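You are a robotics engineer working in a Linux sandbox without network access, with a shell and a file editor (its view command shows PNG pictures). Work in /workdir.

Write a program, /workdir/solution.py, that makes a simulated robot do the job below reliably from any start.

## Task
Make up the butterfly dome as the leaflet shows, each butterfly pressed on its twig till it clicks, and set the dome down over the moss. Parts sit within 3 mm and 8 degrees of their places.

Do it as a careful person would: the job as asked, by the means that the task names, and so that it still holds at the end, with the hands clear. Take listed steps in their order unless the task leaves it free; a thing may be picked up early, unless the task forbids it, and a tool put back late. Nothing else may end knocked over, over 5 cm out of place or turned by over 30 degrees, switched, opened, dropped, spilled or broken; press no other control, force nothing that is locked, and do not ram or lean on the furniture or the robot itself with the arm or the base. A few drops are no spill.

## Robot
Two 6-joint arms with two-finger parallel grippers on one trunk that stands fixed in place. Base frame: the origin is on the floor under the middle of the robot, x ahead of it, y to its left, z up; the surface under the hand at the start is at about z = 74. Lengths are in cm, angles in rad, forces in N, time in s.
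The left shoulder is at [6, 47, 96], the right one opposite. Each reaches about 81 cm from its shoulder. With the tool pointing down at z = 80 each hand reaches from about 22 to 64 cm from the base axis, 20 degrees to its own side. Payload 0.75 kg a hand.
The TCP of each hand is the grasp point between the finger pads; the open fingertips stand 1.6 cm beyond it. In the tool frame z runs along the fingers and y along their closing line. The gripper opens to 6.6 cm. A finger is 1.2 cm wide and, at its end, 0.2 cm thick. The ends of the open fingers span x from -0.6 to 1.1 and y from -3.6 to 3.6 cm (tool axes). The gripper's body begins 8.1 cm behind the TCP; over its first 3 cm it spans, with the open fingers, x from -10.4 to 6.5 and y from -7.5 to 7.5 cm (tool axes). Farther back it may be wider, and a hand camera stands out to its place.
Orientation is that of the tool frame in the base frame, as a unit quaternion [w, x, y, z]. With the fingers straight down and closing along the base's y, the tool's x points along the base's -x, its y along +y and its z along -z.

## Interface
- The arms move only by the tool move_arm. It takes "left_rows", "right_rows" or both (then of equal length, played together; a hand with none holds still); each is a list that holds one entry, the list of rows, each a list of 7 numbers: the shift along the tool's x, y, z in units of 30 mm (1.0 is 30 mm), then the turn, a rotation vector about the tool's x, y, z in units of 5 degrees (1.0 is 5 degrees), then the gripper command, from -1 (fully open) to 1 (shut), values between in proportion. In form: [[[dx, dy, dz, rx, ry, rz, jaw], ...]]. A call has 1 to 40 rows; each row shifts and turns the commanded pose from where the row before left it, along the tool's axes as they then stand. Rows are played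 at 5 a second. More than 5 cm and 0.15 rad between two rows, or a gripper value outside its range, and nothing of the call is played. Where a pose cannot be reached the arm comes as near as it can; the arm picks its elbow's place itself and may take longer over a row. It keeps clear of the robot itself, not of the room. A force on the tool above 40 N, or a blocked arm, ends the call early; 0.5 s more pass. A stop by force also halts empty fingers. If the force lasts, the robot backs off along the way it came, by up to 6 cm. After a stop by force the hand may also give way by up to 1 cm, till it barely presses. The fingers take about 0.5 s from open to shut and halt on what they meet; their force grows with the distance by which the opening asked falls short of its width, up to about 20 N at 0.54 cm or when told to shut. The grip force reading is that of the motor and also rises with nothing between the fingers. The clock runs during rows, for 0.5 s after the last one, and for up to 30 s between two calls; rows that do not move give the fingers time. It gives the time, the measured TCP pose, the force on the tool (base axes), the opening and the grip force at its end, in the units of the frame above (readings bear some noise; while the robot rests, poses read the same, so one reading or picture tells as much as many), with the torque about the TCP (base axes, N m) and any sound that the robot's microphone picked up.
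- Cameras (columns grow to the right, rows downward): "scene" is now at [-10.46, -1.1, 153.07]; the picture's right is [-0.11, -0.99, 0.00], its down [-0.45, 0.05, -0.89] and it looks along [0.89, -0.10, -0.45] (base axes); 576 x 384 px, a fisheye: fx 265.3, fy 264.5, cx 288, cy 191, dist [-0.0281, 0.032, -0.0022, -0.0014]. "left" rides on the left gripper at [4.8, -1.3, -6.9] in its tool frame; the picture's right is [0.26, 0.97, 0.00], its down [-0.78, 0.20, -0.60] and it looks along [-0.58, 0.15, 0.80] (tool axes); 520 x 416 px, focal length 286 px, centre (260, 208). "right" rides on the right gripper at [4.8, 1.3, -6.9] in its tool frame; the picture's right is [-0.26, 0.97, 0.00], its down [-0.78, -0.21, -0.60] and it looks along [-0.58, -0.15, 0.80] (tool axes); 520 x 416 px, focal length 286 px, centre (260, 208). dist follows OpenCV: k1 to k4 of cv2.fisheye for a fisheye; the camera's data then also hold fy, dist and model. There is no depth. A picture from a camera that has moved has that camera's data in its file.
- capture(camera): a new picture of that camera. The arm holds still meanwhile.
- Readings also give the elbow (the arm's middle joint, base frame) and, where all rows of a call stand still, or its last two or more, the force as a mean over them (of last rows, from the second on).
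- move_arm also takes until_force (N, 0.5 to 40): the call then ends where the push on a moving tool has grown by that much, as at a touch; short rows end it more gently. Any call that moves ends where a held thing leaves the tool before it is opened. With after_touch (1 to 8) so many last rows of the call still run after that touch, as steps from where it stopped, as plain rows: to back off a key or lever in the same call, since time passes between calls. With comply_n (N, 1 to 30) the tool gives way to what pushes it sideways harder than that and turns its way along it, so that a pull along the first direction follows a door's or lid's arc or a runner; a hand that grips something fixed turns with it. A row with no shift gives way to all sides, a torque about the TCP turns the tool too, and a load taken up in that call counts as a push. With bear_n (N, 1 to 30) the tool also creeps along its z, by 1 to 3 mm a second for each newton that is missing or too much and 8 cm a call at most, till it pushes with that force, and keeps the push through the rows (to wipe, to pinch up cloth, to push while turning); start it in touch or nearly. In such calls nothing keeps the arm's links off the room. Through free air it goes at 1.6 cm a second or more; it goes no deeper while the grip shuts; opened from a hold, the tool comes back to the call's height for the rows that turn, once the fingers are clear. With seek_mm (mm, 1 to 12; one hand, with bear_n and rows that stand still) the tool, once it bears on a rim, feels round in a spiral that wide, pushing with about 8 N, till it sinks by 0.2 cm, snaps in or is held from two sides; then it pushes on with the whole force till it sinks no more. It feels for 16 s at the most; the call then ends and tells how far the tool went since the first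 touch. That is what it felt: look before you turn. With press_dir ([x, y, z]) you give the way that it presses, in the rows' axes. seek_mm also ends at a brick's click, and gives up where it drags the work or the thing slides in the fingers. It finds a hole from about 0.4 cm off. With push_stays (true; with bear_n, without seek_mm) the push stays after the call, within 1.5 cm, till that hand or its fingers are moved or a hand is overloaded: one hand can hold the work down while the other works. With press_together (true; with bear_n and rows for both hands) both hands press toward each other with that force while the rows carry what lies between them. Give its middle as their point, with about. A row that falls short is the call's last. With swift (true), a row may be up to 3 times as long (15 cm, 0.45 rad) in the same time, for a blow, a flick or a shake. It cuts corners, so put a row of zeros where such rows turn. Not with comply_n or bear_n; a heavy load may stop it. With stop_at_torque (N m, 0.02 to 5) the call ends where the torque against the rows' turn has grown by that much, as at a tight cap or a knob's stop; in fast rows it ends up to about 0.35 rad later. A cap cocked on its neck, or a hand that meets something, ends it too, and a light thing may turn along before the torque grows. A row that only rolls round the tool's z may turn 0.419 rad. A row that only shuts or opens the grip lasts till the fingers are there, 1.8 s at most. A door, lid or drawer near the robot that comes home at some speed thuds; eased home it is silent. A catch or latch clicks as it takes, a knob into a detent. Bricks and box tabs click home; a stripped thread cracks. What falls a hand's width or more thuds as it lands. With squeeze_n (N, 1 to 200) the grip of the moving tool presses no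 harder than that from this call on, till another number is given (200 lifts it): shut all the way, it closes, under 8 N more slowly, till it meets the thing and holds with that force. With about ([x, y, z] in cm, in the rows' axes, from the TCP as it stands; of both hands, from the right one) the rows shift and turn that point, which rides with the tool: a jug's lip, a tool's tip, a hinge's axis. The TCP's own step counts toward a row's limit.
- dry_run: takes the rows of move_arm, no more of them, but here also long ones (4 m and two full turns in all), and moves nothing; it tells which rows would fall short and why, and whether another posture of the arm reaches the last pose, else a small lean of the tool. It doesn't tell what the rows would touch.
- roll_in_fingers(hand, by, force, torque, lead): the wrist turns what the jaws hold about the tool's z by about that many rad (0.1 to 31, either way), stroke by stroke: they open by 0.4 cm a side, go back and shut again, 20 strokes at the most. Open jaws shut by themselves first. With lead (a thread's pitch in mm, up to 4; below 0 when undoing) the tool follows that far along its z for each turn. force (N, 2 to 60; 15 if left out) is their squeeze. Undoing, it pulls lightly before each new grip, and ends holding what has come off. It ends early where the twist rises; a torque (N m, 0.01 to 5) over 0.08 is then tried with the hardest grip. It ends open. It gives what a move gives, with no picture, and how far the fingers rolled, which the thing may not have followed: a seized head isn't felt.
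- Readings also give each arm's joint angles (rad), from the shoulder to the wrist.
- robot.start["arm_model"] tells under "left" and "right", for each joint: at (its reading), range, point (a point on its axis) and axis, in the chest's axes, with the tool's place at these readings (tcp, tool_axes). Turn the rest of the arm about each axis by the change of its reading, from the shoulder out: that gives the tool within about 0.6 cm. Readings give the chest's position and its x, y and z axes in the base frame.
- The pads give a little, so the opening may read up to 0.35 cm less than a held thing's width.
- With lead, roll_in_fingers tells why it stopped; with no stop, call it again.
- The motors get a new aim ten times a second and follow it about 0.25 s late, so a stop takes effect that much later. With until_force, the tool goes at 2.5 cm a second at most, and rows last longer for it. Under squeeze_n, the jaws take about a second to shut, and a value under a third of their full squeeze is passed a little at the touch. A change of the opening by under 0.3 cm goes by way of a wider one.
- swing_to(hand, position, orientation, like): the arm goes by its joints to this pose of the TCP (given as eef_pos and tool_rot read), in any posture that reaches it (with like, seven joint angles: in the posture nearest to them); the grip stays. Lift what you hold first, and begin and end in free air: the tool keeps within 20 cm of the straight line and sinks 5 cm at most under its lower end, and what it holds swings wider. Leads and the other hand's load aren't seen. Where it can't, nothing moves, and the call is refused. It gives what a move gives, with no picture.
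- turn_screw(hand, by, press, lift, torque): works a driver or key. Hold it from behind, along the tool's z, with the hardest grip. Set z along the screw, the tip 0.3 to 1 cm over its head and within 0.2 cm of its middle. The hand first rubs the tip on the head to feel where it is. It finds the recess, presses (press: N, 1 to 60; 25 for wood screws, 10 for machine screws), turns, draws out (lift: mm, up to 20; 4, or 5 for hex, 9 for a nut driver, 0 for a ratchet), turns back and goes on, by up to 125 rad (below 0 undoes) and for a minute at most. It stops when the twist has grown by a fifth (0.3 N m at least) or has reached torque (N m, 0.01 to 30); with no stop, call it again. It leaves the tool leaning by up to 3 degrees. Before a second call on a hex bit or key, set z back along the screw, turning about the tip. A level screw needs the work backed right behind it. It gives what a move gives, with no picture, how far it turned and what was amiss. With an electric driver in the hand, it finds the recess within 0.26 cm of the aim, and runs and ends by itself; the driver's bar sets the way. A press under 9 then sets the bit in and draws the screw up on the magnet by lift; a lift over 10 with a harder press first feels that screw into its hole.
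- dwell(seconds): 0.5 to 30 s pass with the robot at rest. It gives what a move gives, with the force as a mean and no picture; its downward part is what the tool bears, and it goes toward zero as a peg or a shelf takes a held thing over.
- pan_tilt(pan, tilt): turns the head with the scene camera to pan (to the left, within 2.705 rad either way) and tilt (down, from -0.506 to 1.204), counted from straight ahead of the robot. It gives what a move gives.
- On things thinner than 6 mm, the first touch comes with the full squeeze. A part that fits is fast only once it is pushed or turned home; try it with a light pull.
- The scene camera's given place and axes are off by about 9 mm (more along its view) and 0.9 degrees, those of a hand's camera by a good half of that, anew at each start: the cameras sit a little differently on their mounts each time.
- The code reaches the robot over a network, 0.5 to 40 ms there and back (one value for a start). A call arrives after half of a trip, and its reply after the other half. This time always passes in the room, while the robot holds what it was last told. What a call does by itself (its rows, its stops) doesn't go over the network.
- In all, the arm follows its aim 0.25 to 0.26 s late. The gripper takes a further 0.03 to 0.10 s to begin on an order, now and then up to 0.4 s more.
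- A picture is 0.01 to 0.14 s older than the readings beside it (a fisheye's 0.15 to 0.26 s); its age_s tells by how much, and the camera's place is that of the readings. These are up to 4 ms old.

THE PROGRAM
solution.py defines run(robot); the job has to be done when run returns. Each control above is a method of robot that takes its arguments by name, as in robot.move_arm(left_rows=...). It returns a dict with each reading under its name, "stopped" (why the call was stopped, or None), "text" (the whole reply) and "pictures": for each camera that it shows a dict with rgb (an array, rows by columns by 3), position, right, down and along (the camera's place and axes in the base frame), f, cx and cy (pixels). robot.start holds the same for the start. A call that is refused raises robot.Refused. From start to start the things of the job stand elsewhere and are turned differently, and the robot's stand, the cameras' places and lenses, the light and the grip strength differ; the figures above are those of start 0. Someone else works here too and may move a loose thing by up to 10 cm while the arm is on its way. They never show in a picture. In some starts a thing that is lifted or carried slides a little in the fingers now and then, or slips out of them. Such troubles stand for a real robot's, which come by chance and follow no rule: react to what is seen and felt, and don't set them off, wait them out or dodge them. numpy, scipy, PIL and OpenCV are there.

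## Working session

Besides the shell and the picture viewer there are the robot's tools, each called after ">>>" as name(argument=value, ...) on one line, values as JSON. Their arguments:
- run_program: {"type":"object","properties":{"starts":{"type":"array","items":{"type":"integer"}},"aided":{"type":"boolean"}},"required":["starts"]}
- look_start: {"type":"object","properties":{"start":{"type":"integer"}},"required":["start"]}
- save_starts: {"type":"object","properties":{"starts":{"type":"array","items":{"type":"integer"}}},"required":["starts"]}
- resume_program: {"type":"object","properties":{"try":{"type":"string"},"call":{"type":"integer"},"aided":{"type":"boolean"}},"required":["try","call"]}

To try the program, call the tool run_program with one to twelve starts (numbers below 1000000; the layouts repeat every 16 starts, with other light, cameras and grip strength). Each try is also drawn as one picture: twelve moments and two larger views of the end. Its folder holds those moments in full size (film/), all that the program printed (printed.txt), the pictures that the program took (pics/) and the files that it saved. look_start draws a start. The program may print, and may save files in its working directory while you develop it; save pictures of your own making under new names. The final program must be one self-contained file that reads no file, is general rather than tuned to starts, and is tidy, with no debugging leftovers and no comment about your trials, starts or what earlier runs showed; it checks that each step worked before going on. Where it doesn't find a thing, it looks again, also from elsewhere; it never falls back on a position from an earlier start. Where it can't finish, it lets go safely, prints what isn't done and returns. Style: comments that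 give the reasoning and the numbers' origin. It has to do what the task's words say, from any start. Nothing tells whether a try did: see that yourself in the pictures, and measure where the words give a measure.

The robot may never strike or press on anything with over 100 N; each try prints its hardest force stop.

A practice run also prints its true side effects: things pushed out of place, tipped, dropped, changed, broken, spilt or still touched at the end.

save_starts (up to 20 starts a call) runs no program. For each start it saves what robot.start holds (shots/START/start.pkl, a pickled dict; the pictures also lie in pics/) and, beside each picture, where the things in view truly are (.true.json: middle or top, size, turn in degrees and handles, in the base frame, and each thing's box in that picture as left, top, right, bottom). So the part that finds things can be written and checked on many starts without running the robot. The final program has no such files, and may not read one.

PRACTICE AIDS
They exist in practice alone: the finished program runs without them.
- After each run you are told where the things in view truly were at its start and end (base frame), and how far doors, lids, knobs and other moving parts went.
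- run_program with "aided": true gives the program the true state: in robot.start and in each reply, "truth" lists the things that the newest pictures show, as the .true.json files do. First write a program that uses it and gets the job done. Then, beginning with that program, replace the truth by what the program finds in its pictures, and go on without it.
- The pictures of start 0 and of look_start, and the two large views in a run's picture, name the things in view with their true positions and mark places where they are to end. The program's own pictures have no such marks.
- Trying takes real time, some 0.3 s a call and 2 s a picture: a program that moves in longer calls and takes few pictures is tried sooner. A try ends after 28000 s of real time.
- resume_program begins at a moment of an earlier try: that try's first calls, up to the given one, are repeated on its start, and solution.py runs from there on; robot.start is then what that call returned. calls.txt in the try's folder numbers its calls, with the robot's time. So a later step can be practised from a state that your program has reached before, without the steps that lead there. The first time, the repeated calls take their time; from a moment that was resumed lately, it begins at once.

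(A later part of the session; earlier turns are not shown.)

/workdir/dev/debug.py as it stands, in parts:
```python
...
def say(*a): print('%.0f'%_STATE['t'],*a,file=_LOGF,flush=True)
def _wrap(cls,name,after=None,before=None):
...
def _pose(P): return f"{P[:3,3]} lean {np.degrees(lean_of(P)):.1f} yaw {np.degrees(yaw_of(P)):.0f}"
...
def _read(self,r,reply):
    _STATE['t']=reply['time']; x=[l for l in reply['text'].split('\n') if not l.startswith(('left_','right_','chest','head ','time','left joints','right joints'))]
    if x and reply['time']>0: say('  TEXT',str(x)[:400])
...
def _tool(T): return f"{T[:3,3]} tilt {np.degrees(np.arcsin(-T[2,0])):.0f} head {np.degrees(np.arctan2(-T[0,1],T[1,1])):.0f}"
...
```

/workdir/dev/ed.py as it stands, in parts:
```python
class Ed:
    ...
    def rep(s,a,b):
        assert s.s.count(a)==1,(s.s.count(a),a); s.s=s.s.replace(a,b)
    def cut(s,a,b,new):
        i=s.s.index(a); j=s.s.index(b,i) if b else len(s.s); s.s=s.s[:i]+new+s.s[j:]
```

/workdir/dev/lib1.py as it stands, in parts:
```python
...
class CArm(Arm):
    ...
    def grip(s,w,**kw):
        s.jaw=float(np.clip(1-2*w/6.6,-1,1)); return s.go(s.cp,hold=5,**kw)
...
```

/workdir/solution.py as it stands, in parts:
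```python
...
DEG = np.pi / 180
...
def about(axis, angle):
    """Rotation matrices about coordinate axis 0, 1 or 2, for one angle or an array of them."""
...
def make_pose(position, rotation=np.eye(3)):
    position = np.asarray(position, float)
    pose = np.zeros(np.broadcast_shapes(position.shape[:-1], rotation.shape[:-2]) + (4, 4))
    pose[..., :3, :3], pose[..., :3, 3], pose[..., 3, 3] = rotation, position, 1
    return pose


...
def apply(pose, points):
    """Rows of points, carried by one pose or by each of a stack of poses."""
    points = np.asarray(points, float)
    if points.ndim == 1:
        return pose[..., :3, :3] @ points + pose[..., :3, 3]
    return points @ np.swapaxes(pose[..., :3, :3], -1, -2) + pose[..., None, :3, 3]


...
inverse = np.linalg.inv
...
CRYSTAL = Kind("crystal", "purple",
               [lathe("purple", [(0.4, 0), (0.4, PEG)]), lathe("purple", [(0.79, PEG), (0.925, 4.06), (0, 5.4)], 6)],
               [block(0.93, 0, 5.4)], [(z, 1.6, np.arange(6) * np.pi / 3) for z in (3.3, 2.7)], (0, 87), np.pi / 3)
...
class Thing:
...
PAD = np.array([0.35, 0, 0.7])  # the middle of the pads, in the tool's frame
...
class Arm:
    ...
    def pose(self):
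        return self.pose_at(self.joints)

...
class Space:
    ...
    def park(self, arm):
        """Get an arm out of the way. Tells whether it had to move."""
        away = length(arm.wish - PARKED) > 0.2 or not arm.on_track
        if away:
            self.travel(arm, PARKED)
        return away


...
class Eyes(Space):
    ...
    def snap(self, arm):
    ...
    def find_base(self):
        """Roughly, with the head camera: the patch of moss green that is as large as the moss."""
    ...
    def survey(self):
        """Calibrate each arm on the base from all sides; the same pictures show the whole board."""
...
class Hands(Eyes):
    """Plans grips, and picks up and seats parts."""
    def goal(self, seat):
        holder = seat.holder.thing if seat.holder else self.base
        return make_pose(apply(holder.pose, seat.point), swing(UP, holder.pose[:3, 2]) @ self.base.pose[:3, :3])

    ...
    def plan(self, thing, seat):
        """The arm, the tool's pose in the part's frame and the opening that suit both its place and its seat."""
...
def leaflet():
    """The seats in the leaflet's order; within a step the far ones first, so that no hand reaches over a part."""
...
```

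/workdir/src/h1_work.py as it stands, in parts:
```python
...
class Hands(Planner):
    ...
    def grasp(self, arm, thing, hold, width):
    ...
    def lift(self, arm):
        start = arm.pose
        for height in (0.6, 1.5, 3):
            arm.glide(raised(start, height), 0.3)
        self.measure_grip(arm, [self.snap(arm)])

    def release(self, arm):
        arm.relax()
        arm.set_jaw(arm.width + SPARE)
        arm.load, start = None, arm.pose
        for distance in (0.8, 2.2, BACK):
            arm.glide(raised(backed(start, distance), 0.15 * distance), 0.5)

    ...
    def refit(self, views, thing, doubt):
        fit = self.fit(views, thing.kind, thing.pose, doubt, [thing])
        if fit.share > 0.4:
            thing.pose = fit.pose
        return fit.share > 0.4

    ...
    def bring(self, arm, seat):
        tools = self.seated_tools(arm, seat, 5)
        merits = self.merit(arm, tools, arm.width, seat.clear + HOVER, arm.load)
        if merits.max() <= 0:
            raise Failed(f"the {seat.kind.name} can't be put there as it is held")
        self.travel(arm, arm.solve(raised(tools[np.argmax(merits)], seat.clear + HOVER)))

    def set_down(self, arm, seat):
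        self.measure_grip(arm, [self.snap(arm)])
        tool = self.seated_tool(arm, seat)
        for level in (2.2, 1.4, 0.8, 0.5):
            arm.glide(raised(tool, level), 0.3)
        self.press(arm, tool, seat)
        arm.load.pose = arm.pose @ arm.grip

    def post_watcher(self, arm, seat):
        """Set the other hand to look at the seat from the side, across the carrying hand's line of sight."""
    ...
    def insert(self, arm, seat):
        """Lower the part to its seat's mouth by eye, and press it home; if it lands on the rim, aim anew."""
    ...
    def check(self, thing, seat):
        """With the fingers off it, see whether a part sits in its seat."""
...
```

```bash
cd /workdir && cat src/f_look.py src/h0_plan.py
```

```text
# ---------------------------------------------------------------- looking

SIGHT = unit(np.array([0, -0.25, 1]))  # in a hand's picture, the middle of what its fingers leave free
HOLDER_SOLIDS = [block_solid(shape) for shape in HOLDERS]


def spread(turn, shift, spin=None):
    return np.array([turn, turn, turn if spin is None else spin, shift, shift, shift])


def pose_gap(poses, pose):
    return np.concatenate([rotvec(poses[..., :3, :3] @ pose[:3, :3].T), poses[..., :3, 3] - pose[:3, 3]], axis=-1)


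def weights_of(fit, floor):
    """A matrix that scales a pose's gap to a fit by the fit's certainty, which is never better than the floor."""
    doubt = inverse(fit.information + 1e-6 * np.eye(6)) + np.diag(floor ** 2)
    return np.linalg.cholesky(inverse(doubt)).T


class Eyes(Space):
    """Finds the base, calibrates the arms on it, and finds and measures the parts."""

    def snap(self, arm):
        picture = self.call("capture", camera=arm.side)["pictures"][arm.side]
        arm.reading = camera_pose(picture) @ inverse(arm.given_mount)
        view = View(picture, np.eye(4))
        view.arm, view.motors, view.opening = arm, arm.motors, arm.opening
        self.orient(view)
        other = self.other(arm)
        view.blockers.append((other.pose, finger_solids(other.opening, 0.08)))
        return view

    def orient(self, view):
        """Give a hand's view its pose by the present calibration, and balance its colours on the board."""
        arm = view.arm
        tool = arm.pose_at(view.motors + arm.errors[:6])
        view.pose, view.blockers = tool @ arm.mount, [(tool, finger_solids(view.opening, 0.08))]
        spots = apply(self.base.pose, [(x, y, BOARD) for x in range(-14, 13, 2) for y in range(-30, 31, 2)
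                                       if np.hypot(x, y) > 11])
        colours = sample(view.rgb, view.project(spots[view.sees(spots)]))
        colours = colours[(colours[:, 2] > 0.85 * colours[:, 0]) & (colours[:, 1] > 70)]  # not wood, not a hand
        if len(colours) > 15:  # the brighter part of it is out of the shadows
            arm.board_rgb = np.median(colours[colours[:, 1] >= np.quantile(colours[:, 1], 0.3)], axis=0)
        view.balance(arm.board_rgb)

    def look(self, arm, target, distance, slope, heading=None, across=None, without=()):
        """Take a picture of a point from as near as can be to this distance and slope (down from level).

        The line of sight is to have the given heading, or to cross the heading `across` squarely.
        """
        natural = np.arctan2(*(target - arm.shoulder)[1::-1])
        headings, tilts, stretches = (grid.ravel() for grid in np.meshgrid(
            natural + np.radians(np.arange(-90, 91, 10)), np.radians(np.arange(-30, 71, 7)), [1, 1.2, 1.45, 1.8, 2.3]))
        turns = tool_turn(headings, tilts)
        reach = apply(arm.mount, distance * stretches[:, None] * SIGHT)
        joints = arm.solve(make_pose(target - np.einsum("nij,nj->ni", turns, reach), turns))
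        stretches, joints = stretches[slack(joints) > 0], joints[slack(joints) > 0]
        eyes = (arm.pose_at(joints) @ arm.mount)[:, :3, 3]
        rays = unit(target - eyes)
        headings = np.arctan2(rays[:, 1], rays[:, 0])
        cost = np.log(stretches) + 1.5 * np.abs(np.arcsin(-rays[:, 2]) - slope) + 0.03 * length(joints - arm.wish)
        if heading is not None:
            cost += np.abs(wrap(headings - heading))
        if across is not None:
            cost += 2 * np.cos(headings - across) ** 2
        sight = target - rays[:, None] * np.arange(1.5, distance - 4, 0.8)[:, None]
        seen = self.gaps(sight, np.zeros(sight.shape[1]), self.obstacles(without, caution=False), self.other(arm))
        cost += 1.5 * np.clip(0.6 - seen, 0, 1)
        cost[self.clearance(arm, joints, OPEN) < 1.5] = np.inf
        for best in np.argsort(cost)[:8]:
            if np.isfinite(cost[best]) and self.route(arm, joints[best])[1] <= 0:
                arm.jaw = OPEN
                self.travel(arm, joints[best])
                return self.snap(arm)
        raise Failed(f"the {arm.side} hand has nowhere to look from")

    def fit(self, views, kind, guess, doubt, without=(), **options):
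        """Fit a part, minding what stands in front of it."""
        blockers = [(self.base.pose, [BASE.solids[0], *HOLDER_SOLIDS])] if kind is not BASE else []
        blockers += [(thing.pose, thing.kind.solids) for thing in self.things
                     if thing not in without and length(thing.mark - guess[:3, 3]) < 20]
        return Fit(views, kind.solids, guess, doubt, blockers, **options)

    def find_base(self):
        """Roughly, with the head camera: the patch of moss green that is as large as the moss."""
        for pan, tilt in ((0, 0.9), (0.4, 0.8), (-0.4, 0.8), (0, 0.6)):
            self.call("pan_tilt", pan=pan, tilt=tilt)
            picture = self.call("capture", camera="scene")["pictures"]["scene"]
            view = View(picture, camera_pose(picture))
            grey = np.median(view.rgb[view.rgb.sum(axis=2) > 200], axis=0)  # walls and board are nearly grey
            view.balance(grey * BOARD_RGB / BOARD_RGB[1])
            fits = []
            for middle, area in view.blobs("moss"):
                place = view.at_height(middle, TABLE_Z - TABLE)
                expected = cv2.contourArea(cv2.convexHull(view.project(BASE.patch + place).astype(np.float32)))
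                if 0.5 < area / expected < 1.5 and length(place[:2]) < 80:
                    fits.append(Fit([view], BASE.solids[:1], make_pose(place), np.array([0.01] * 3 + [2, 2, 0.1])))
            best = max(fits, key=lambda fit: fit.share, default=None)
            if best and best.share > 0.5:
                self.base = Thing(BASE, make_pose(best.pose[:3, 3]))
                return
        raise Failed("the mossy base is nowhere to be seen")

    def sight_base(self, view):
        """Note in a view where the base and the hand's own fingertips are, in the camera's frame."""
        places = [view.at_height(middle, self.base.pose[2, 3]) for middle, area in view.blobs("moss") if area > 1500]
        turns = [about(2, yaw) @ self.base.pose[:3, :3] for yaw in (0, -0.3, 0.3)]
        guesses = [self.base.pose] + [make_pose(place, turn) for place in places for turn in turns
                                      if length(place - self.base.mark) < 10]
        view.sightings = {}
        fit = max((Fit([view], BASE.solids, guess, spread(0.05, 2, 0.2), reaches=(25, 20, 16, 12, 12, 8, 5, 3, 2, 2))
                   for guess in guesses), key=lambda fit: fit.share)
        if fit.share > 0.65 and fit.counts[0] > 200:
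            view.sightings["base"] = inverse(view.pose) @ fit.pose, weights_of(fit, spread(0.002, 0.05))
        tool, view.blockers = view.blockers[0][0], []
        fit = Fit([view], finger_solids(view.opening)[:2], tool, spread(0.01, 0.5), frame=tool,
                  blockers=[(tool, finger_solids(view.opening, 0.5)[2:])], reaches=(45, 35, 25, 20, 16, 12, 8, 5, 3, 2, 2))
        if fit.share > 0.8:
            view.sightings["fingers"] = inverse(view.pose) @ fit.pose, weights_of(fit, spread(0.02, 0.1))

    def calibrate(self, views):
        """Find the arms' errors and the base's pose that explain all sightings, and pose the views anew."""
        # How far off they may be: joints, camera turn, camera place, shoulder (from the task's figures).
        doubts = np.r_[[0.01] * 3, [0.04] * 3, [0.007] * 3, [0.5] * 3, [0.3] * 3]
        start = np.r_[self.arms[0].errors, self.arms[1].errors, self.base.pose[:3, 3], yaw_of(self.base.pose)]

        def misfits(values):
            self.arms[0].errors, self.arms[1].errors = values[:15], values[15:30]
            self.base.pose = make_pose(values[30:33], about(2, values[33]))
            rows = [values[:30] / np.tile(doubts, 2), (values[30:] - start[30:]) / [2, 2, 0.2, 0.3]]
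            for view in views:
                camera = view.arm.pose_at(view.motors + view.arm.errors[:6]) @ view.arm.mount
                for what, (seen, weights) in view.sightings.items():
                    rows.append(weights @ (pose_gap(camera @ seen, self.base.pose) if what == "base"
                                           else pose_gap(view.arm.mount @ seen, np.eye(4))))
            return np.concatenate(rows)

        misfits(least_squares(misfits, start, loss="soft_l1", f_scale=3, x_scale="jac").x)
        for arm, before in zip(self.arms, (start[:6], start[15:21])):
            arm.wish = arm.wish + arm.errors[:6] - before
        for view in views:
            self.orient(view)

    def survey(self):
        """Calibrate each arm on the base from all sides; the same pictures show the whole board."""
        views = []
        for arm in self.arms:
            self.park(self.other(arm))
            natural = np.arctan2(*(self.base.mark - arm.shoulder)[1::-1])
            for x, y, distance, slope, heading in ((0, 0, 30, 60, 0), (0, 0, 27, 50, 50), (0, 0, 27, 55, -50),
                                                   (-12, 4, 32, 75, -20), (-12, 20, 34, 75, 20), (-2, 28, 34, 65, 60),
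                                                   (8, 22, 34, 65, -10), (10, 6, 32, 60, 10)):
                target = apply(self.base.pose, [x, arm.sign * y, 0])
                views.append(self.look(arm, target, distance, slope * DEG, natural + arm.sign * heading * DEG))
                self.sight_base(views[-1])
                self.calibrate(views)
            if sum("base" in view.sightings for view in views if view.arm is arm) < 2:
                raise Failed(f"the {arm.side} hand can't make out the base")
        return views

    def register(self, views):
        """The base sits loosely: measure it anew, then take up what is left of each camera's error on it."""
        fit = self.fit(views, BASE, self.base.pose, np.array([1e-4, 1e-4, 0.03, 0.2, 0.2, 1e-3]), reaches=(8, 5, 3, 2))
        if fit.share > 0.5:
            self.base.pose = fit.pose
        for view in views:
            fit = self.fit([view], BASE, self.base.pose, spread(0.003, 0.06), reaches=(4, 3, 2))
            if fit.share > 0.5:
                view.pose = self.base.pose @ inverse(fit.pose) @ view.pose


# ---------------------------------------------------------------- choosing grips

SPARE = 1.0  # how much wider than a part the fingers open
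BACK = 5.5  # from this far back along the fingers, the hand's camera has the part in full view
HOVER = 2.2  # how high over all that is near its seat a part arrives
# Bare spots of the board, in the base's frame, where a part may be set down to be gripped anew.
SPOTS = [(-13, 0), (-13, 7), (-13, -7), (12, 0), (12, 7), (-6, 20.5), (0, 30), (-13, 29)]


def backed(poses, distance):
    return poses @ make_pose(np.multiply.outer(distance, -UP))


def raised(poses, height):
    return shifted(poses, height * UP)


def gripping(kind, pose, holds):
    """Where the tool grips a part: so far back along the fingers that their tips stay 0.2 over what it lies on."""
    tools = pose @ holds
    tips = apply(tools, [(x, y, FINGER[0, 0]) for x in FINGER[0, 1:3] for y in (-1.5, 1.5)])
    want = apply(pose, kind.corners)[:, 2].min() + 0.2 - tips[..., 2].min(axis=-1)
    return backed(tools, np.clip(want / np.maximum(-tools[..., 2, 2], 0.3), 0, 0.7))


class Grips:
    """All ways to hold a kind of part; `holds` are the poses of the tool in the part's frame."""

    def __init__(self, kind):
        heights, self.widths, headings, liking, tilts = np.array([
            (height, width, heading, liking, tilt) for height, width, headings, liking in kind.grips
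            for heading in headings for tilt in [*range(-60, 80, 5), *range(80, 290, 15)]]).T
        turns = tool_turn(headings * DEG, tilts * DEG)
        across = kind.patch @ turns[:, :, 1].T
        middles = np.outer(heights, UP) + turns[:, :, 1] * (across.max(axis=0) + across.min(axis=0))[:, None] / 2
        self.holds = make_pose(middles - turns @ PAD, turns)
        # Tilted by 30 degrees, the hand's camera sees the part's foot and its seat best.
        self.liking = liking / (1 + np.abs(tilts - 30) / 200)
        alike = np.c_[heights, tilts, headings % (kind.symmetry or 1)]
        self.groups = np.unique(alike, axis=0, return_inverse=True)[1].ravel()

    def best_alike(self, merits):
        """For each grip, the best merit among those that differ from it only by the part's symmetry."""
        best = np.zeros(self.groups.max() + 1)
        np.maximum.at(best, self.groups, merits)
        return best[self.groups]


class Seat:
    """Where a part belongs: at a pose on the base or on a twig.

    The part has to come straight down from `clear` above it, and fits closely for the last `depth` of that.
    """

    def __init__(self, name, kind, holder, pose, depth, clear=0):
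        self.name, self.kind, self.holder, self.pose = name, kind, holder, pose
        self.depth, self.clear = depth, max(depth, clear)
        self.thing = None


Move = collections.namedtuple("Move", "merit arm thing hold width seat")


class Planner(Eyes):
    """Chooses the arm and the grip for taking a part to a seat."""

    def goal(self, seat):
        holder = (seat.holder.thing if seat.holder else self.base).pose
        return make_pose(holder[:3, 3], swing(UP, holder[:3, 2]) @ self.base.pose[:3, :3]) @ seat.pose

    def merit(self, arm, tools, width, lift, thing):
        """How good these poses of the tool are to take hold at or to let go at; at 0 they won't do."""
        stages = np.stack([tools, backed(tools, 2), backed(tools, BACK), raised(tools, lift / 2), raised(tools, lift)])
        joints = arm.solve(stages, arm.solve(tools)[:, 4] < 0)
        room = np.minimum(slack(joints).min(axis=0), 1.2 - np.ptp(joints[..., 3], axis=0))
        gap = np.where(room > 0, 4.0, -4)
        for stage in joints:
            live = gap > -0.5
            gap[live] = np.minimum(gap[live], self.clearance(arm, stage[live], width + SPARE, [thing], alone=True))
        # Room counts most; brushing past a thing is the last resort. A joint near its end steers less well.
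        roomy = np.tanh(np.maximum(gap, 0) / 0.7) + 0.04 * np.clip(gap + 0.5, 0, 0.5)
        return roomy * (0.75 + 1.25 * np.clip(room, 0, 0.2) - 0.07 * np.abs(joints[0, :, 3]))

    def merits(self, arm, thing, grips, pose, lift, wanted=True):
        """The merit of each wanted grip on a part in this pose. The fingers must point down and close about level."""
        tools = gripping(thing.kind, pose, grips.holds)
        wanted = wanted & (np.abs(tools[:, 2, 1]) < 0.4) & (tools[:, 2, 2] < -0.15)
        merits = np.zeros(len(tools))
        merits[wanted] = self.merit(arm, tools[wanted], grips.widths.max(), lift, thing)
        return merits * (1 - 2 * np.abs(tools[:, 2, 1]))

    def stopovers(self, thing):
        """Poses at which a part could rest on a free spot. A twig won't stand, and the dome fits nowhere else."""
        kind = thing.kind
        rests = [] if kind is DOME else kind.rests[kind.colour == "bark":1 if kind.symmetry == 360 else 2]
        poses = []
        for spot, rest, yaw in itertools.product(SPOTS, rests, range(0, 360, 20)):
            if lean_of(rest) > 0.1 or yaw < max(kind.symmetry, 1):
                corners = kind.corners @ (about(2, yaw * DEG) @ rest).T
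                foot = np.r_[(corners.min(0) + corners.max(0))[:2] / 2, corners[:, 2].min()]
                poses.append(make_pose([*spot, BOARD] - foot, about(2, yaw * DEG) @ rest))
        balls = load_balls(kind, np.eye(4))
        poses = np.reshape(poses, (-1, 4, 4))
        return poses[self.gaps(apply(self.base.pose @ poses, balls[:, :3]), balls[:, 3], self.obstacles([thing])) > 0.5]

    def plan(self, thing, seat):
        """The best move of a part: to its seat or, where no one grip suits both places, to a stopover."""
        grips = Grips(thing.kind)
        here = np.array([self.merits(arm, thing, grips, thing.pose, 3) for arm in self.arms]) * grips.liking
        there = np.array([grips.best_alike(self.merits(arm, thing, grips, self.goal(seat), seat.clear + HOVER))
                          for arm in self.arms])

        def best_move(merits, target):
            side, index = np.unravel_index(np.argmax(merits), merits.shape)
            return Move(merits.max(), self.arms[side], thing, grips.holds[index], grips.widths[index], target)

        best = best_move(here * there, seat)
        detour = 0.3  # gripping twice is worth so much less than gripping once
        wanted = [grips.best_alike(merits) > 0.3 * here.max() for merits in here] | (there > 0.3 * there.max())
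        for pose in self.stopovers(thing) if best.merit < 0.8 * detour * here.max() * there.max() else ():
            stop = np.array([self.merits(arm, thing, grips, self.base.pose @ pose, 3, some)
                             for arm, some in zip(self.arms, wanted)])
            onward = detour * np.max(stop * grips.liking * there)
            move = best_move(here * [grips.best_alike(merits) for merits in stop] * onward,
                             Seat("stopover", thing.kind, None, pose, 0, 1))
            best = max(best, move, key=lambda move: move.merit)
        return best
```

```bash
cd /workdir && cat src/h1_work.py src/i_job.py dev/e10.py dev/debug.py dev/ed.py dev/show.py dev/plans.py dev/fake.py dev/load.py
```

```text
# ---------------------------------------------------------------- picking and placing

class Hands(Planner):
    """Picks up parts and seats them."""

    def grasp(self, arm, thing, hold, width):
        self.park(self.other(arm))
        arm.jaw = width + SPARE
        self.travel(arm, arm.solve(backed(gripping(thing.kind, thing.pose, hold), BACK)))
        fit = self.fit([self.snap(arm)], thing.kind, thing.pose, np.array([0.02, 0.02, 0.1, 0.2, 0.2, 0.08]), [thing],
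                       frame=make_pose(thing.mark))
        if fit.share < 0.4:
            raise Failed(f"the {thing.kind.name} isn't where it was")
        thing.pose = fit.pose
        for distance in (3.5, 2.0, 0.8, 0):
            arm.glide(backed(gripping(thing.kind, thing.pose, hold), distance), 0.5)
        arm.set_jaw(0, squeeze_n=6)  # softly first, so that the first finger to touch doesn't flick it away
        arm.set_jaw(0, squeeze_n=200)
        if abs(arm.opening + 0.15 - width) > 0.6:
            raise Failed(f"the fingers closed to {arm.opening:.1f} on the {thing.kind.name}")
        arm.load, arm.grip, arm.width = thing, inverse(arm.pose) @ thing.pose, width

    def lift(self, arm):
        start = arm.pose
        for height in (0.6, 1.5, 3):
            arm.glide(raised(start, height), 0.3)
        self.measure_grip(arm, [self.snap(arm)])

    def release(self, arm):
        arm.relax()
        arm.set_jaw(arm.width + SPARE)
        arm.load, start = None, arm.pose
        for distance in (0.8, 2.2, BACK):
            arm.glide(raised(backed(start, distance), 0.15 * distance), 0.5)

    def measure_grip(self, arm, views):
        """See how the part sits in the fingers. They fix it across the pads, but it may slide or swing in them."""
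        thing, pads = arm.load, arm.pose @ make_pose(PAD)
        doubt = np.array([0.04, 0.1, 0.04, 0.25, 0.1, 0.25])
        fit = self.fit(views, thing.kind, arm.pose @ arm.grip, doubt, [thing], frame=pads)
        if fit.share < 0.55:
            slides = [make_pose([x, 0, z], about(1, turn)) for x, z, turn in np.vstack([np.eye(3), -np.eye(3), [0, 0, 0]]) * [0.8, 0.8, 0.3]]
            fit = max([fit] + [self.fit(views, thing.kind, pads @ slide @ make_pose(-PAD) @ arm.grip, 2 * doubt, [thing],
                                        frame=pads, reaches=(24, 18, 12, 8, 5, 3, 2, 2)) for slide in slides],
                      key=lambda fit: fit.share)
        if fit.share < 0.3:
            raise Failed(f"the {thing.kind.name} can't be made out in the fingers")
        thing.pose, arm.grip = fit.pose, inverse(arm.pose) @ fit.pose

    def watch(self, arm, seat):
        """Look at the held part and its seat with both hands. Gives the part's offset from the seat."""
        views = [self.snap(arm), self.snap(self.other(arm))]
        arm.load.pose = arm.pose @ arm.grip
        self.register(views)
        self.measure_grip(arm, views)
        if seat.holder:
            self.refit(views, seat.holder.thing, spread(0.03, 0.05))
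        return arm.load.pose[:3, 3] - self.goal(seat)[:3, 3]

    def refit(self, views, thing, doubt):
        fit = self.fit(views, thing.kind, thing.pose, doubt, [thing])
        if fit.share > 0.4:
            thing.pose = fit.pose
        return fit.share > 0.4

    def seated_tools(self, arm, seat, step):
        """The poses of the tool that have the held part in its seat; a round part goes in any way round."""
        spins = np.arange(0, 360, seat.kind.symmetry or step) * DEG
        return self.goal(seat) @ make_pose([0, 0, 0], about(2, spins)) @ inverse(arm.grip)

    def seated_tool(self, arm, seat):
        tools = self.seated_tools(arm, seat, 0.2)
        return tools[np.argmin(length(pose_gap(tools, arm.pose)[:, :3]))]

    def bring(self, arm, seat):
        tools = self.seated_tools(arm, seat, 5)
        merits = self.merit(arm, tools, arm.width, seat.clear + HOVER, arm.load)
        if merits.max() <= 0:
            raise Failed(f"the {seat.kind.name} can't be put there as it is held")
        self.travel(arm, arm.solve(raised(tools[np.argmax(merits)], seat.clear + HOVER)))

    def set_down(self, arm, seat):
        self.measure_grip(arm, [self.snap(arm)])
        tool = self.seated_tool(arm, seat)
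        for level in (2.2, 1.4, 0.8, 0.5):
            arm.glide(raised(tool, level), 0.3)
        self.press(arm, tool, seat)
        arm.load.pose = arm.pose @ arm.grip

    def post_watcher(self, arm, seat):
        """Set the other hand to look at the seat from the side, across the carrying hand's line of sight."""
        mouth = self.goal(seat)[:3, 3] + seat.depth * UP
        heading = np.arctan2(*(mouth - (arm.pose @ arm.mount)[:3, 3])[1::-1])
        if seat.kind is DOME:
            self.look(self.other(arm), mouth + 5 * UP, 26, 35 * DEG, across=heading, without=self.things)
        else:
            self.look(self.other(arm), mouth + 0.5 * UP, 17, (20 if seat.holder else 35) * DEG, across=heading)

    def insert(self, arm, seat):
        """Lower the part to its seat's mouth by eye, and press it home; if it lands on the rim, aim anew."""
        self.heard = ""
        for _ in range(8):
            height = self.watch(arm, seat)[2]
            tool = self.seated_tool(arm, seat)
            for level in np.arange(seat.depth + 0.8, height, 0.6)[::-1]:
                arm.glide(raised(tool, level), 0.2)
            self.watch(arm, seat)
            tool = self.seated_tool(arm, seat)
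            # The joints move in steps of about 0.1 at the hand, so a glide ends within 0.07 only by luck.
            for level in np.linspace(0.6, 0.35, 6):
                arm.glide(raised(tool, seat.depth + level))
                if length(self.offset(arm, tool)[:2]) < 0.07:
                    break
            self.press(arm, tool, seat)
            if seat.holder and "snap" in self.heard:
                return
            if not seat.holder and self.offset(arm, tool)[2] < seat.depth / 2:
                offset = self.watch(arm, seat)
                if offset[2] < 0.3 and length(offset[:2]) < 0.4:
                    return
            arm.relax()
            arm.glide(raised(arm.pose, seat.depth + HOVER - self.offset(arm, tool)[2]), 0.3)
        raise Failed(f"the {arm.load.kind.name} won't go home")

    @staticmethod
    def offset(arm, tool):
        """By the readings, where the held part's foot is from where it would be with the tool in this pose."""
        return apply(arm.pose, arm.grip[:3, 3]) - apply(tool, arm.grip[:3, 3])

    def press(self, arm, tool, seat):
        """Go down in small steps till the part stays behind the command; each cm of that is some 5 N."""
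        level = self.offset(arm, tool)[2]
        while not (seat.holder and "snap" in self.heard):
            offset = self.offset(arm, tool)
            # On the rim, push only as hard as slides it down a chamfer; once it is in, enough to seat it.
            enough = 0.4 if not seat.depth else 0.8 if offset[2] > 0.6 * seat.depth else 3.0 if seat.holder else 1.2
            if offset[2] - level > enough or offset[2] < -0.7:
                return
            arm.nudge(np.r_[-0.35 * offset[:2], -0.25])
            level -= 0.25

    def check(self, thing, seat):
        """With the fingers off it, see whether a part sits in its seat."""
        views = [self.snap(arm) for arm in self.arms]
        goal = self.goal(seat)
        thing.pose = make_pose(goal[:3, 3], swing(thing.pose[:3, 2], goal[:3, 2]) @ thing.pose[:3, :3])
        self.register(views)
        if seat.holder:
            self.refit(views, seat.holder.thing, spread(0.03, 0.05))
        return self.refit(views, thing, spread(0.05, 0.2)) and self.sits(thing, seat)

    def sits(self, thing, seat):
        """Whether a part is within the task's 0.3 cm and 8 degrees of its seat."""
        gap = inverse(self.goal(seat)) @ thing.pose
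        turn = length(rotvec(gap[:3, :3])) if thing.kind.symmetry == 360 else lean_of(gap)
        return length(gap[:3, 3]) < 0.3 and turn < 8 * DEG


# ---------------------------------------------------------------- the job

def leaflet():
    """The seats in the leaflet's order; within a step the far ones first, so that no hand reaches over a part."""
    pegs = {hole: Seat(f"{kind.name} in the {hole} hole", kind, None, make_pose([*HOLES[hole], -PEG]), PEG + 0.1)
            for kind, hole in ((CRYSTAL, "rear"), (TOADSTOOL, "middle"), (TOADSTOOL, "front"),
                               (LONG_TWIG, "rear right"), (SHORT_TWIG, "front right"),
                               (LONG_TWIG, "rear left"), (SHORT_TWIG, "front left"))}
    pins = [Seat(f"{kind.name} on the {hole} twig", kind, pegs[hole],
                 make_pose(pegs[hole].kind.patch[:, 2].max() * UP), PIN)
            for kind, hole in ((YELLOW, "front left"), (PINK, "front right"), (BLUE, "rear left"), (ORANGE, "rear right"))]
    # The dome's rim has to clear the highest butterflies, 10 over the plinth.
    return [*pegs.values(), *pins, Seat("dome over the moss", DOME, None, make_pose(PLINTH * UP), -PLINTH, 10.2)]

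def run(robot):
    b=Hands(robot)
    for a in b.arms: b.park(a)
    b.find_base(); views=b.survey(); T={}
    for v in _VIEWS:
        for t in v['truth']: T[t['name'] if 'dome' in t['name'] or 'fly' in t['name'] or 'crys' in t['name'] else tuple(np.round(t['centre']))]=t
    seats=leaflet()
    for kind in {s.kind for s in seats}:
        for t in T.values():
            if kind.name in t['name'] and 'board' not in t['name'] and 'leaflet' not in t['name']:
                R=about(2,(t['yaw']+90)*DEG); b.things.append(Thing(kind,make_pose(t['centre']-R@(kind.corners.min(0)+kind.corners.max(0))/2,R)))
    for seat in seats:
        try:
            (m,p),thing=max(((b.plan(t,seat),t) for t in b.things if t.kind is seat.kind and t not in [s.thing for s in seats]),key=lambda x:x[0][0])
            arm,g,w=p; b.pick(arm,thing,g,w); b.place(arm,seat,w)
        except Failed as e:
            say('FAILED',e); print(seat.name,e); break
    for a in b.arms: b.park(a)

# ======== development only ========
import pickle, time, traceback, sys
np.set_printoptions(precision=2, suppress=True, linewidth=200)
_LOGF=open('trace.txt','w'); _VIEWS=[]; _FITS=[]; _STATE={'truth':[], 't':0}
def say(*a): print('%.0f'%_STATE['t'],*a,file=_LOGF,flush=True)
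def _wrap(cls,name,after=None,before=None):
    f=getattr(cls,name,None)
    if f is None: return
    def g(self,*a,**k):
        if before: before(self,*a,**k)
        t=time.process_time(); r=f(self,*a,**k); _STATE['dt']=time.process_time()-t
        if after: after(self,r,*a,**k)
        return r
    setattr(cls,name,g)
def _pose(P): return f"{P[:3,3]} lean {np.degrees(lean_of(P)):.1f} yaw {np.degrees(yaw_of(P)):.0f}"
def _truth(kind,P):
    c=apply(P,(kind.corners.min(0)+kind.corners.max(0))/2); T=[t for t in _STATE['truth'] if kind.name in t['name'] and 'board' not in t['name'] and 'leaflet' not in t['name']]
    if not T: return ''
    t=min(T,key=lambda t:length(t['centre']-c)); return f"| truth err {c-t['centre']} tilt {t['tilt']} yaw {t['yaw']+90}"
def _snap(self,v,arm):
    v.n=len(_VIEWS); _VIEWS.append(dict(png=cv2.imencode('.png',v.rgb.astype(np.uint8))[1],side=arm.side,motors=arm.motors,opening=arm.opening,pose=v.pose,board=arm.board_rgb,hands=[(a.pose,a.opening) for a in (arm,self.other(arm))],truth=_STATE['truth'],t=_STATE['t']))
    say('  snap',v.n,arm.side,'eye',v.pose[:3,3])
def _orient(self,r,v):
    if hasattr(v,'n'): _VIEWS[v.n].update(pose=v.pose,board=v.arm.board_rgb,hands=[(v.blockers[0][0],v.opening)])
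def _fit(self,f,views,kind,guess,doubt,without=(),**k):
    if _STATE.get('quiet'): return
    _FITS.append(dict(views=[(v.n,v.pose) for v in views],kind=kind.name,guess=guess,pose=f.pose,doubt=doubt,opts=k,base=self.base.pose,others=[(t.kind.name,t.pose) for t in self.things if t not in without]))
    if kind is BASE and len(views)==1 and f.share>.6: return
    say('  fit',len(_FITS)-1,kind.name,f.shares,f.counts,_pose(f.pose),'moved',f.pose[:3,3]-guess[:3,3],_truth(kind,f.pose) if kind is not BASE else '')
def _read(self,r,reply):
    _STATE['t']=reply['time']; x=[l for l in reply['text'].split('\n') if not l.startswith(('left_','right_','chest','head ','time','left joints','right joints'))]
    if x and reply['time']>0: say('  TEXT',str(x)[:400])
def _glide(self,r,goal,step=.5):
    p=self.grip[:3,3] if self.load else PAD
    say('    glide',self.side[0],'to',apply(goal,p),'miss(r,t,z mm)',(about(2,-self.wish[0])@(apply(self.pose,p)-apply(goal,p))*10).round(1),'F',self.reply[self.side+'_force'],'w',self.opening,'call',_STATE.get('n'))
def _tool(T): return f"{T[:3,3]} tilt {np.degrees(np.arcsin(-T[2,0])):.0f} head {np.degrees(np.arctan2(-T[0,1],T[1,1])):.0f}"
_wrap(Eyes,'snap',_snap); _wrap(Eyes,'orient',_orient); _wrap(Eyes,'fit',_fit); _wrap(Arm,'read',_read); _wrap(Arm,'glide',_glide)
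_wrap(Arm,'set_jaw',lambda s,r,o,**k:say('    jaw',round(o,2),'->',s.opening,s.reply[s.side+'_grasp_force']))
_wrap(Space,'travel',lambda s,r,a,g:say('  travel',a.side,_tool(a.pose_at(g)),'miss',a.pose[:3,3]-a.pose_at(g)[:3,3],'q',g,'call',_STATE.get('n')))
_wrap(Eyes,'calibrate',lambda s,r,V:say('  cal',list(V[-1].sightings),np.degrees(V[-1].arm.errors[:9]),V[-1].arm.errors[9:],_pose(s.base.pose),'%.1fs'%_STATE['dt']))
_wrap(Hands,'plan',lambda s,r,t,seat,*a,**k:say('PLAN',seat.name,'%.2f'%r[0],r[1] and (r[1][0].side,_tool(r[1][1])),'%.1fs'%_STATE['dt']))
_wrap(Hands,'watch',lambda s,r,a,seat,*x,**k:say('  WATCH offset',r,'lean %.1f'%np.degrees(lean_of(a.load.pose))))
class _Robot:
    def __init__(s,r): s.r=r; _STATE['n']=0
    def __getattr__(s,n):
        f=getattr(s.r,n)
        if n in('start','Refused'): return f
        def g(**k):
            _STATE['n']+=1; r=f(**k)
            if n=='capture':
                _STATE['truth']=r.get('truth',[])
                if k['camera']=='scene': _STATE.setdefault('scene',[]).append(r['pictures']['scene'])
            return r
        return g
_run=run
def run(robot):
    try: _run(_Robot(robot))
    except Exception: say(traceback.format_exc()); print(traceback.format_exc()[-600:])
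    finally: pickle.dump((_VIEWS,_FITS,_STATE.get('scene')),open('log.pkl','wb')); say('cpu',time.process_time())
class Ed:
    def __init__(s,p): s.p=p; s.s=open(p).read()
    def __enter__(s): return s
    def __exit__(s,t,*a):
        if t is None: open(s.p,'w').write(s.s)
    def rep(s,a,b):
        assert s.s.count(a)==1,(s.s.count(a),a); s.s=s.s.replace(a,b)
    def cut(s,a,b,new):
        i=s.s.index(a); j=s.s.index(b,i) if b else len(s.s); s.s=s.s[:i]+new+s.s[j:]
exec(open('dev/load.py').read())
import pickle
KINDS={k.name:k for k in (BASE,CRYSTAL,TOADSTOOL,LONG_TWIG,SHORT_TWIG,YELLOW,PINK,BLUE,ORANGE,DOME)}
def load(run):
    return pickle.load(open(f'runs/{run}/log.pkl','rb'))
def mkview(d,pose=None):
    v=View(dict(rgb=cv2.imdecode(d['png'],1),f=d.get('f',285.9),cx=260,cy=208),d['pose'] if pose is None else pose,[(p,finger_solids(o,.08)) for p,o in d['hands']]); v.balance(d['board']); return v
if __name__=='__main__' and len(sys.argv)>2:
    V,F,S=load(sys.argv[1])[:3]; ims=[]
    for a in sys.argv[2:]:
        if a[0]=='v': ims.append(cv2.resize(cv2.imdecode(V[int(a[1:])]['png'],1)[::-1,::-1],(380,380))); continue
        f=F[int(a)]
        for n,p in f['views']:
            im=draw(mkview(V[n],p),KINDS[f['kind']].solids,f['pose'],[(q,KINDS[k].solids) for k,q in f['others']]+([(f['base'],BASE.solids[:1])] if f['kind']!='base' else []))
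            cv2.putText(im,f'{a} v{n}',(4,16),0,.5,(255,255,0),1); ims.append(im)
    while len(ims)%4: ims.append(ims[0]*0)
    cv2.imwrite('tmp/show.png',np.vstack([np.hstack(ims[i:i+4]) for i in range(0,len(ims),4)])[...,::-1])
import sys; args=sys.argv[1:]; sys.argv=sys.argv[:1]
exec(open('dev/show.py').read()); from fake import *
sys.path.insert(0,'tmp'); from truth import truth
BX={0:(49.5,3.5),4:(49.5,3.5),5:(49.5,3.5),1:(54.5,-1.5),2:(49.5,-1.5),10:(49.5,-1.5),12:(49.5,-1.5),14:(49.5,-1.5),3:(49.5,-6.5),6:(44.5,3.5),9:(44.5,3.5),7:(44.5,-1.5),13:(44.5,-1.5),8:(39.5,-1.5),11:(49.5,-11.5),15:(59.5,-1.5)}
def world(n,cls=None):
    b=(cls or Hands)(FakeRobot(n)); b.base=Thing(BASE,make_pose([*BX[n],77.45]))
    add=lambda k,x,y,z:b.things.append(Thing(k,b.base.pose@make_pose([x,y,z])))
    for k,x in ((LONG_TWIG,-10.5),(SHORT_TWIG,-4.5),(LONG_TWIG,1.5),(SHORT_TWIG,7.5)): add(k,x,16,-2.25)
    for k,x,y in ((YELLOW,-11.9,-15),(ORANGE,-11.9,-23.5),(BLUE,-4.4,-15),(PINK,-4.4,-23.5)): add(k,x,y,-1.35)
    add(DOME,7.3,-20,-2.4)
    for t in truth(n):
        if t['name'] in('toadstool','crystal point'):
            k=KINDS[t['name'].split()[0]]; R=about(2,(t['yaw']+90)*DEG)@about(1,t['tilt']*DEG)@about(2,30*DEG*(k is CRYSTAL and t['tilt']>0)); b.things.append(Thing(k,make_pose(t['centre']-R@(k.corners.min(0)+k.corners.max(0))/2,R)))
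    return b
if __name__=='__main__':
  for n in map(int,args or range(16)):
    b=world(n); seats=leaflet(); out=[]
    for seat in seats:
        t0=time.time(); c=[b.plan(t,seat) for t in b.things if t.kind is seat.kind and t not in [s.thing for s in seats]]
        if not c: out.append('?'); continue
        m=max(c,key=lambda x:x.merit); thing=m.thing
        d=lambda m:'%.2f %s%.0f'%(m.merit,m.arm.side[0],np.degrees(np.arctan2(-m.hold[2,0],-m.hold[2,2])))
        out.append(seat.kind.name[:2]+' '+d(m))
        if m.seat is not seat:
            thing.pose=b.goal(m.seat); out[-1]+=' VIA %s lean %.0f %s (%.0fs)'%(m.seat.pose[:2,3].round(),np.degrees(lean_of(thing.pose)),d(b.plan(thing,seat)),time.time()-t0)
        thing.pose=b.goal(seat); seat.thing=thing
    print(n,' | '.join(out),flush=True)
import pickle
class FakeRobot:
    class Refused(Exception): pass
    def __init__(s,n=0): s.start=pickle.load(open(f'shots/{n}/start.pkl','rb'))
import sys,glob,time; sys.path.insert(0,'dev')
from mont import *
for f in sorted(glob.glob('src/*.py')): exec(open(f).read())
np.set_printoptions(precision=2, suppress=True, linewidth=220)
def draw(view,solids,pose,blockers=(),pad=14,box=None,size=380):
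    pts,n,c=outline(view,solids,pose,blockers); uv=view.project(apply(pose,pts)); g,cl=find_edges(view,uv,n,c,2) if len(pts) else ([],[])
    allp=view.project(apply(pose,np.concatenate([s.corners for s in solids]))) if box is None else np.array(box)
    allp=np.clip(allp,0,view.size)
    mid=(allp.min(0)+allp.max(0))/2; z=size/(np.ptp(allp,axis=0).max()+2*pad)
    A=np.array([[-z,0,size/2+z*mid[0]],[0,-z,size/2+z*mid[1]]])
    im=cv2.warpAffine((255*(view.rgb/255)**.75).astype(np.uint8),A,(size,size),flags=cv2.INTER_CUBIC)
    for p,gg,k in zip(uv,g,cl):
        q=A@[*p,1]; cv2.circle(im,(int(round(q[0])),int(round(q[1]))),1,(0,255,255) if k>.3 and abs(gg)<1.3 else (255,0,255),-1)
    return im
```

```bash
cd /workdir && python3 - <<'EOF'
import sys; sys.path.insert(0,'dev')
from ed import Ed
with Ed('dev/debug.py') as e:
    e.cut("def _read(self,r,reply):","def _glide","")
    e.rep("'F',self.reply[self.side+'_force'],","'F',_STATE['reply'][self.side+'_force'],")
    e.rep(" _wrap(Arm,'read',_read);","")
    e.rep("s.reply[s.side+'_grasp_force']))","_STATE['reply'][s.side+'_grasp_force'],'call',_STATE.get('n')))")
    e.cut("_wrap(Hands,'plan'","_wrap(Hands,'watch'","""_wrap(Planner,'plan',lambda s,r,t,seat,*a,**k:say('PLAN',seat.name,'from',t.mark,'%.2f'%r.merit,r.arm.side,_tool(t.pose@r.hold),r.seat.name[:8],'%.1fs'%_STATE['dt']))
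_wrap(Arm,'nudge',lambda s,r,d:say('    nudge',d,'foot',apply(s.pose,s.grip[:3,3] if s.load else PAD),'F',_STATE['reply'][s.side+'_force'],'w',s.opening,'call',_STATE.get('n')))
_wrap(Hands,'check',lambda s,r,t,seat:say('CHECK',seat.name,r,_pose(inverse(s.goal(seat))@t.pose)))
for _n in ('grasp','lift','release','bring','set_down','post_watcher','insert','press'): _wrap(Hands,_n,before=lambda s,*a,_n=_n,**k:say(_n.upper(),'call',_STATE.get('n')))
""")
    e.cut("            if n=='capture':","            return r\n        return g","""            if n=='capture':
                _STATE['truth']=r.get('truth',[])
                if k['camera']=='scene': _STATE.setdefault('scene',[]).append(r['pictures']['scene'])
            else:
                _STATE['reply']=r; _STATE['t']=r['time']
                x=[l for l in r['text'].split('\\n') if not l.startswith(('left_','right_','chest','head ','time','left joints','right joints'))]
                if x: say('  TEXT',str(x)[:400])
""")
open('dev/e10.py','w').write('''
def run(robot):
    b=Hands(robot)
    for a in b.arms: b.park(a)
    b.find_base(); views=b.survey(); T={}
    for v in _VIEWS:
        for t in v['truth']: T[t['name'] if 'dome' in t['name'] or 'fly' in t['name'] or 'crys' in t['name'] else tuple(np.round(t['centre']))]=t
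    seats=leaflet()
    for kind in {s.kind for s in seats}:
        for t in T.values():
            if kind.name in t['name'] and 'board' not in t['name'] and 'leaflet' not in t['name']:
                R=about(2,(t['yaw']+90)*DEG)@about(1,t['tilt']*DEG)@about(2,30*DEG*(kind is CRYSTAL and t['tilt']>0)); b.things.append(Thing(kind,make_pose(t['centre']-R@(kind.corners.min(0)+kind.corners.max(0))/2,R)))
    try:
      while not all(s.thing for s in seats):
        todo=[s for s in seats if not s.thing]
        for seat in todo[:3]:
            m=max((b.plan(t,seat) for t in b.things if t.kind is seat.kind and t not in [s.thing for s in seats]),key=lambda m:m.merit)
            if m.merit>0.05 or seat.kind is not CRYSTAL: break
        b.grasp(m.arm,m.thing,m.hold,m.width); b.lift(m.arm); b.bring(m.arm,m.seat)
        if m.seat is not seat:
            b.set_down(m.arm,m.seat); b.release(m.arm); b.refit([b.snap(m.arm)],m.thing,np.array([.05,.05,.2,.5,.5,.1])); continue
        b.post_watcher(m.arm,seat); b.insert(m.arm,seat); b.release(m.arm)
        if not b.check(m.thing,seat): print('check failed',seat.name)
        seat.thing=m.thing
    except Failed as e:
        say('FAILED',e); print(seat.name,e)
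    for a in b.arms: b.park(a)
''')
EOF
cat src/*.py dev/e10.py dev/debug.py > solution.py && python3 -c "import solution"
```

```text
(no output)
```

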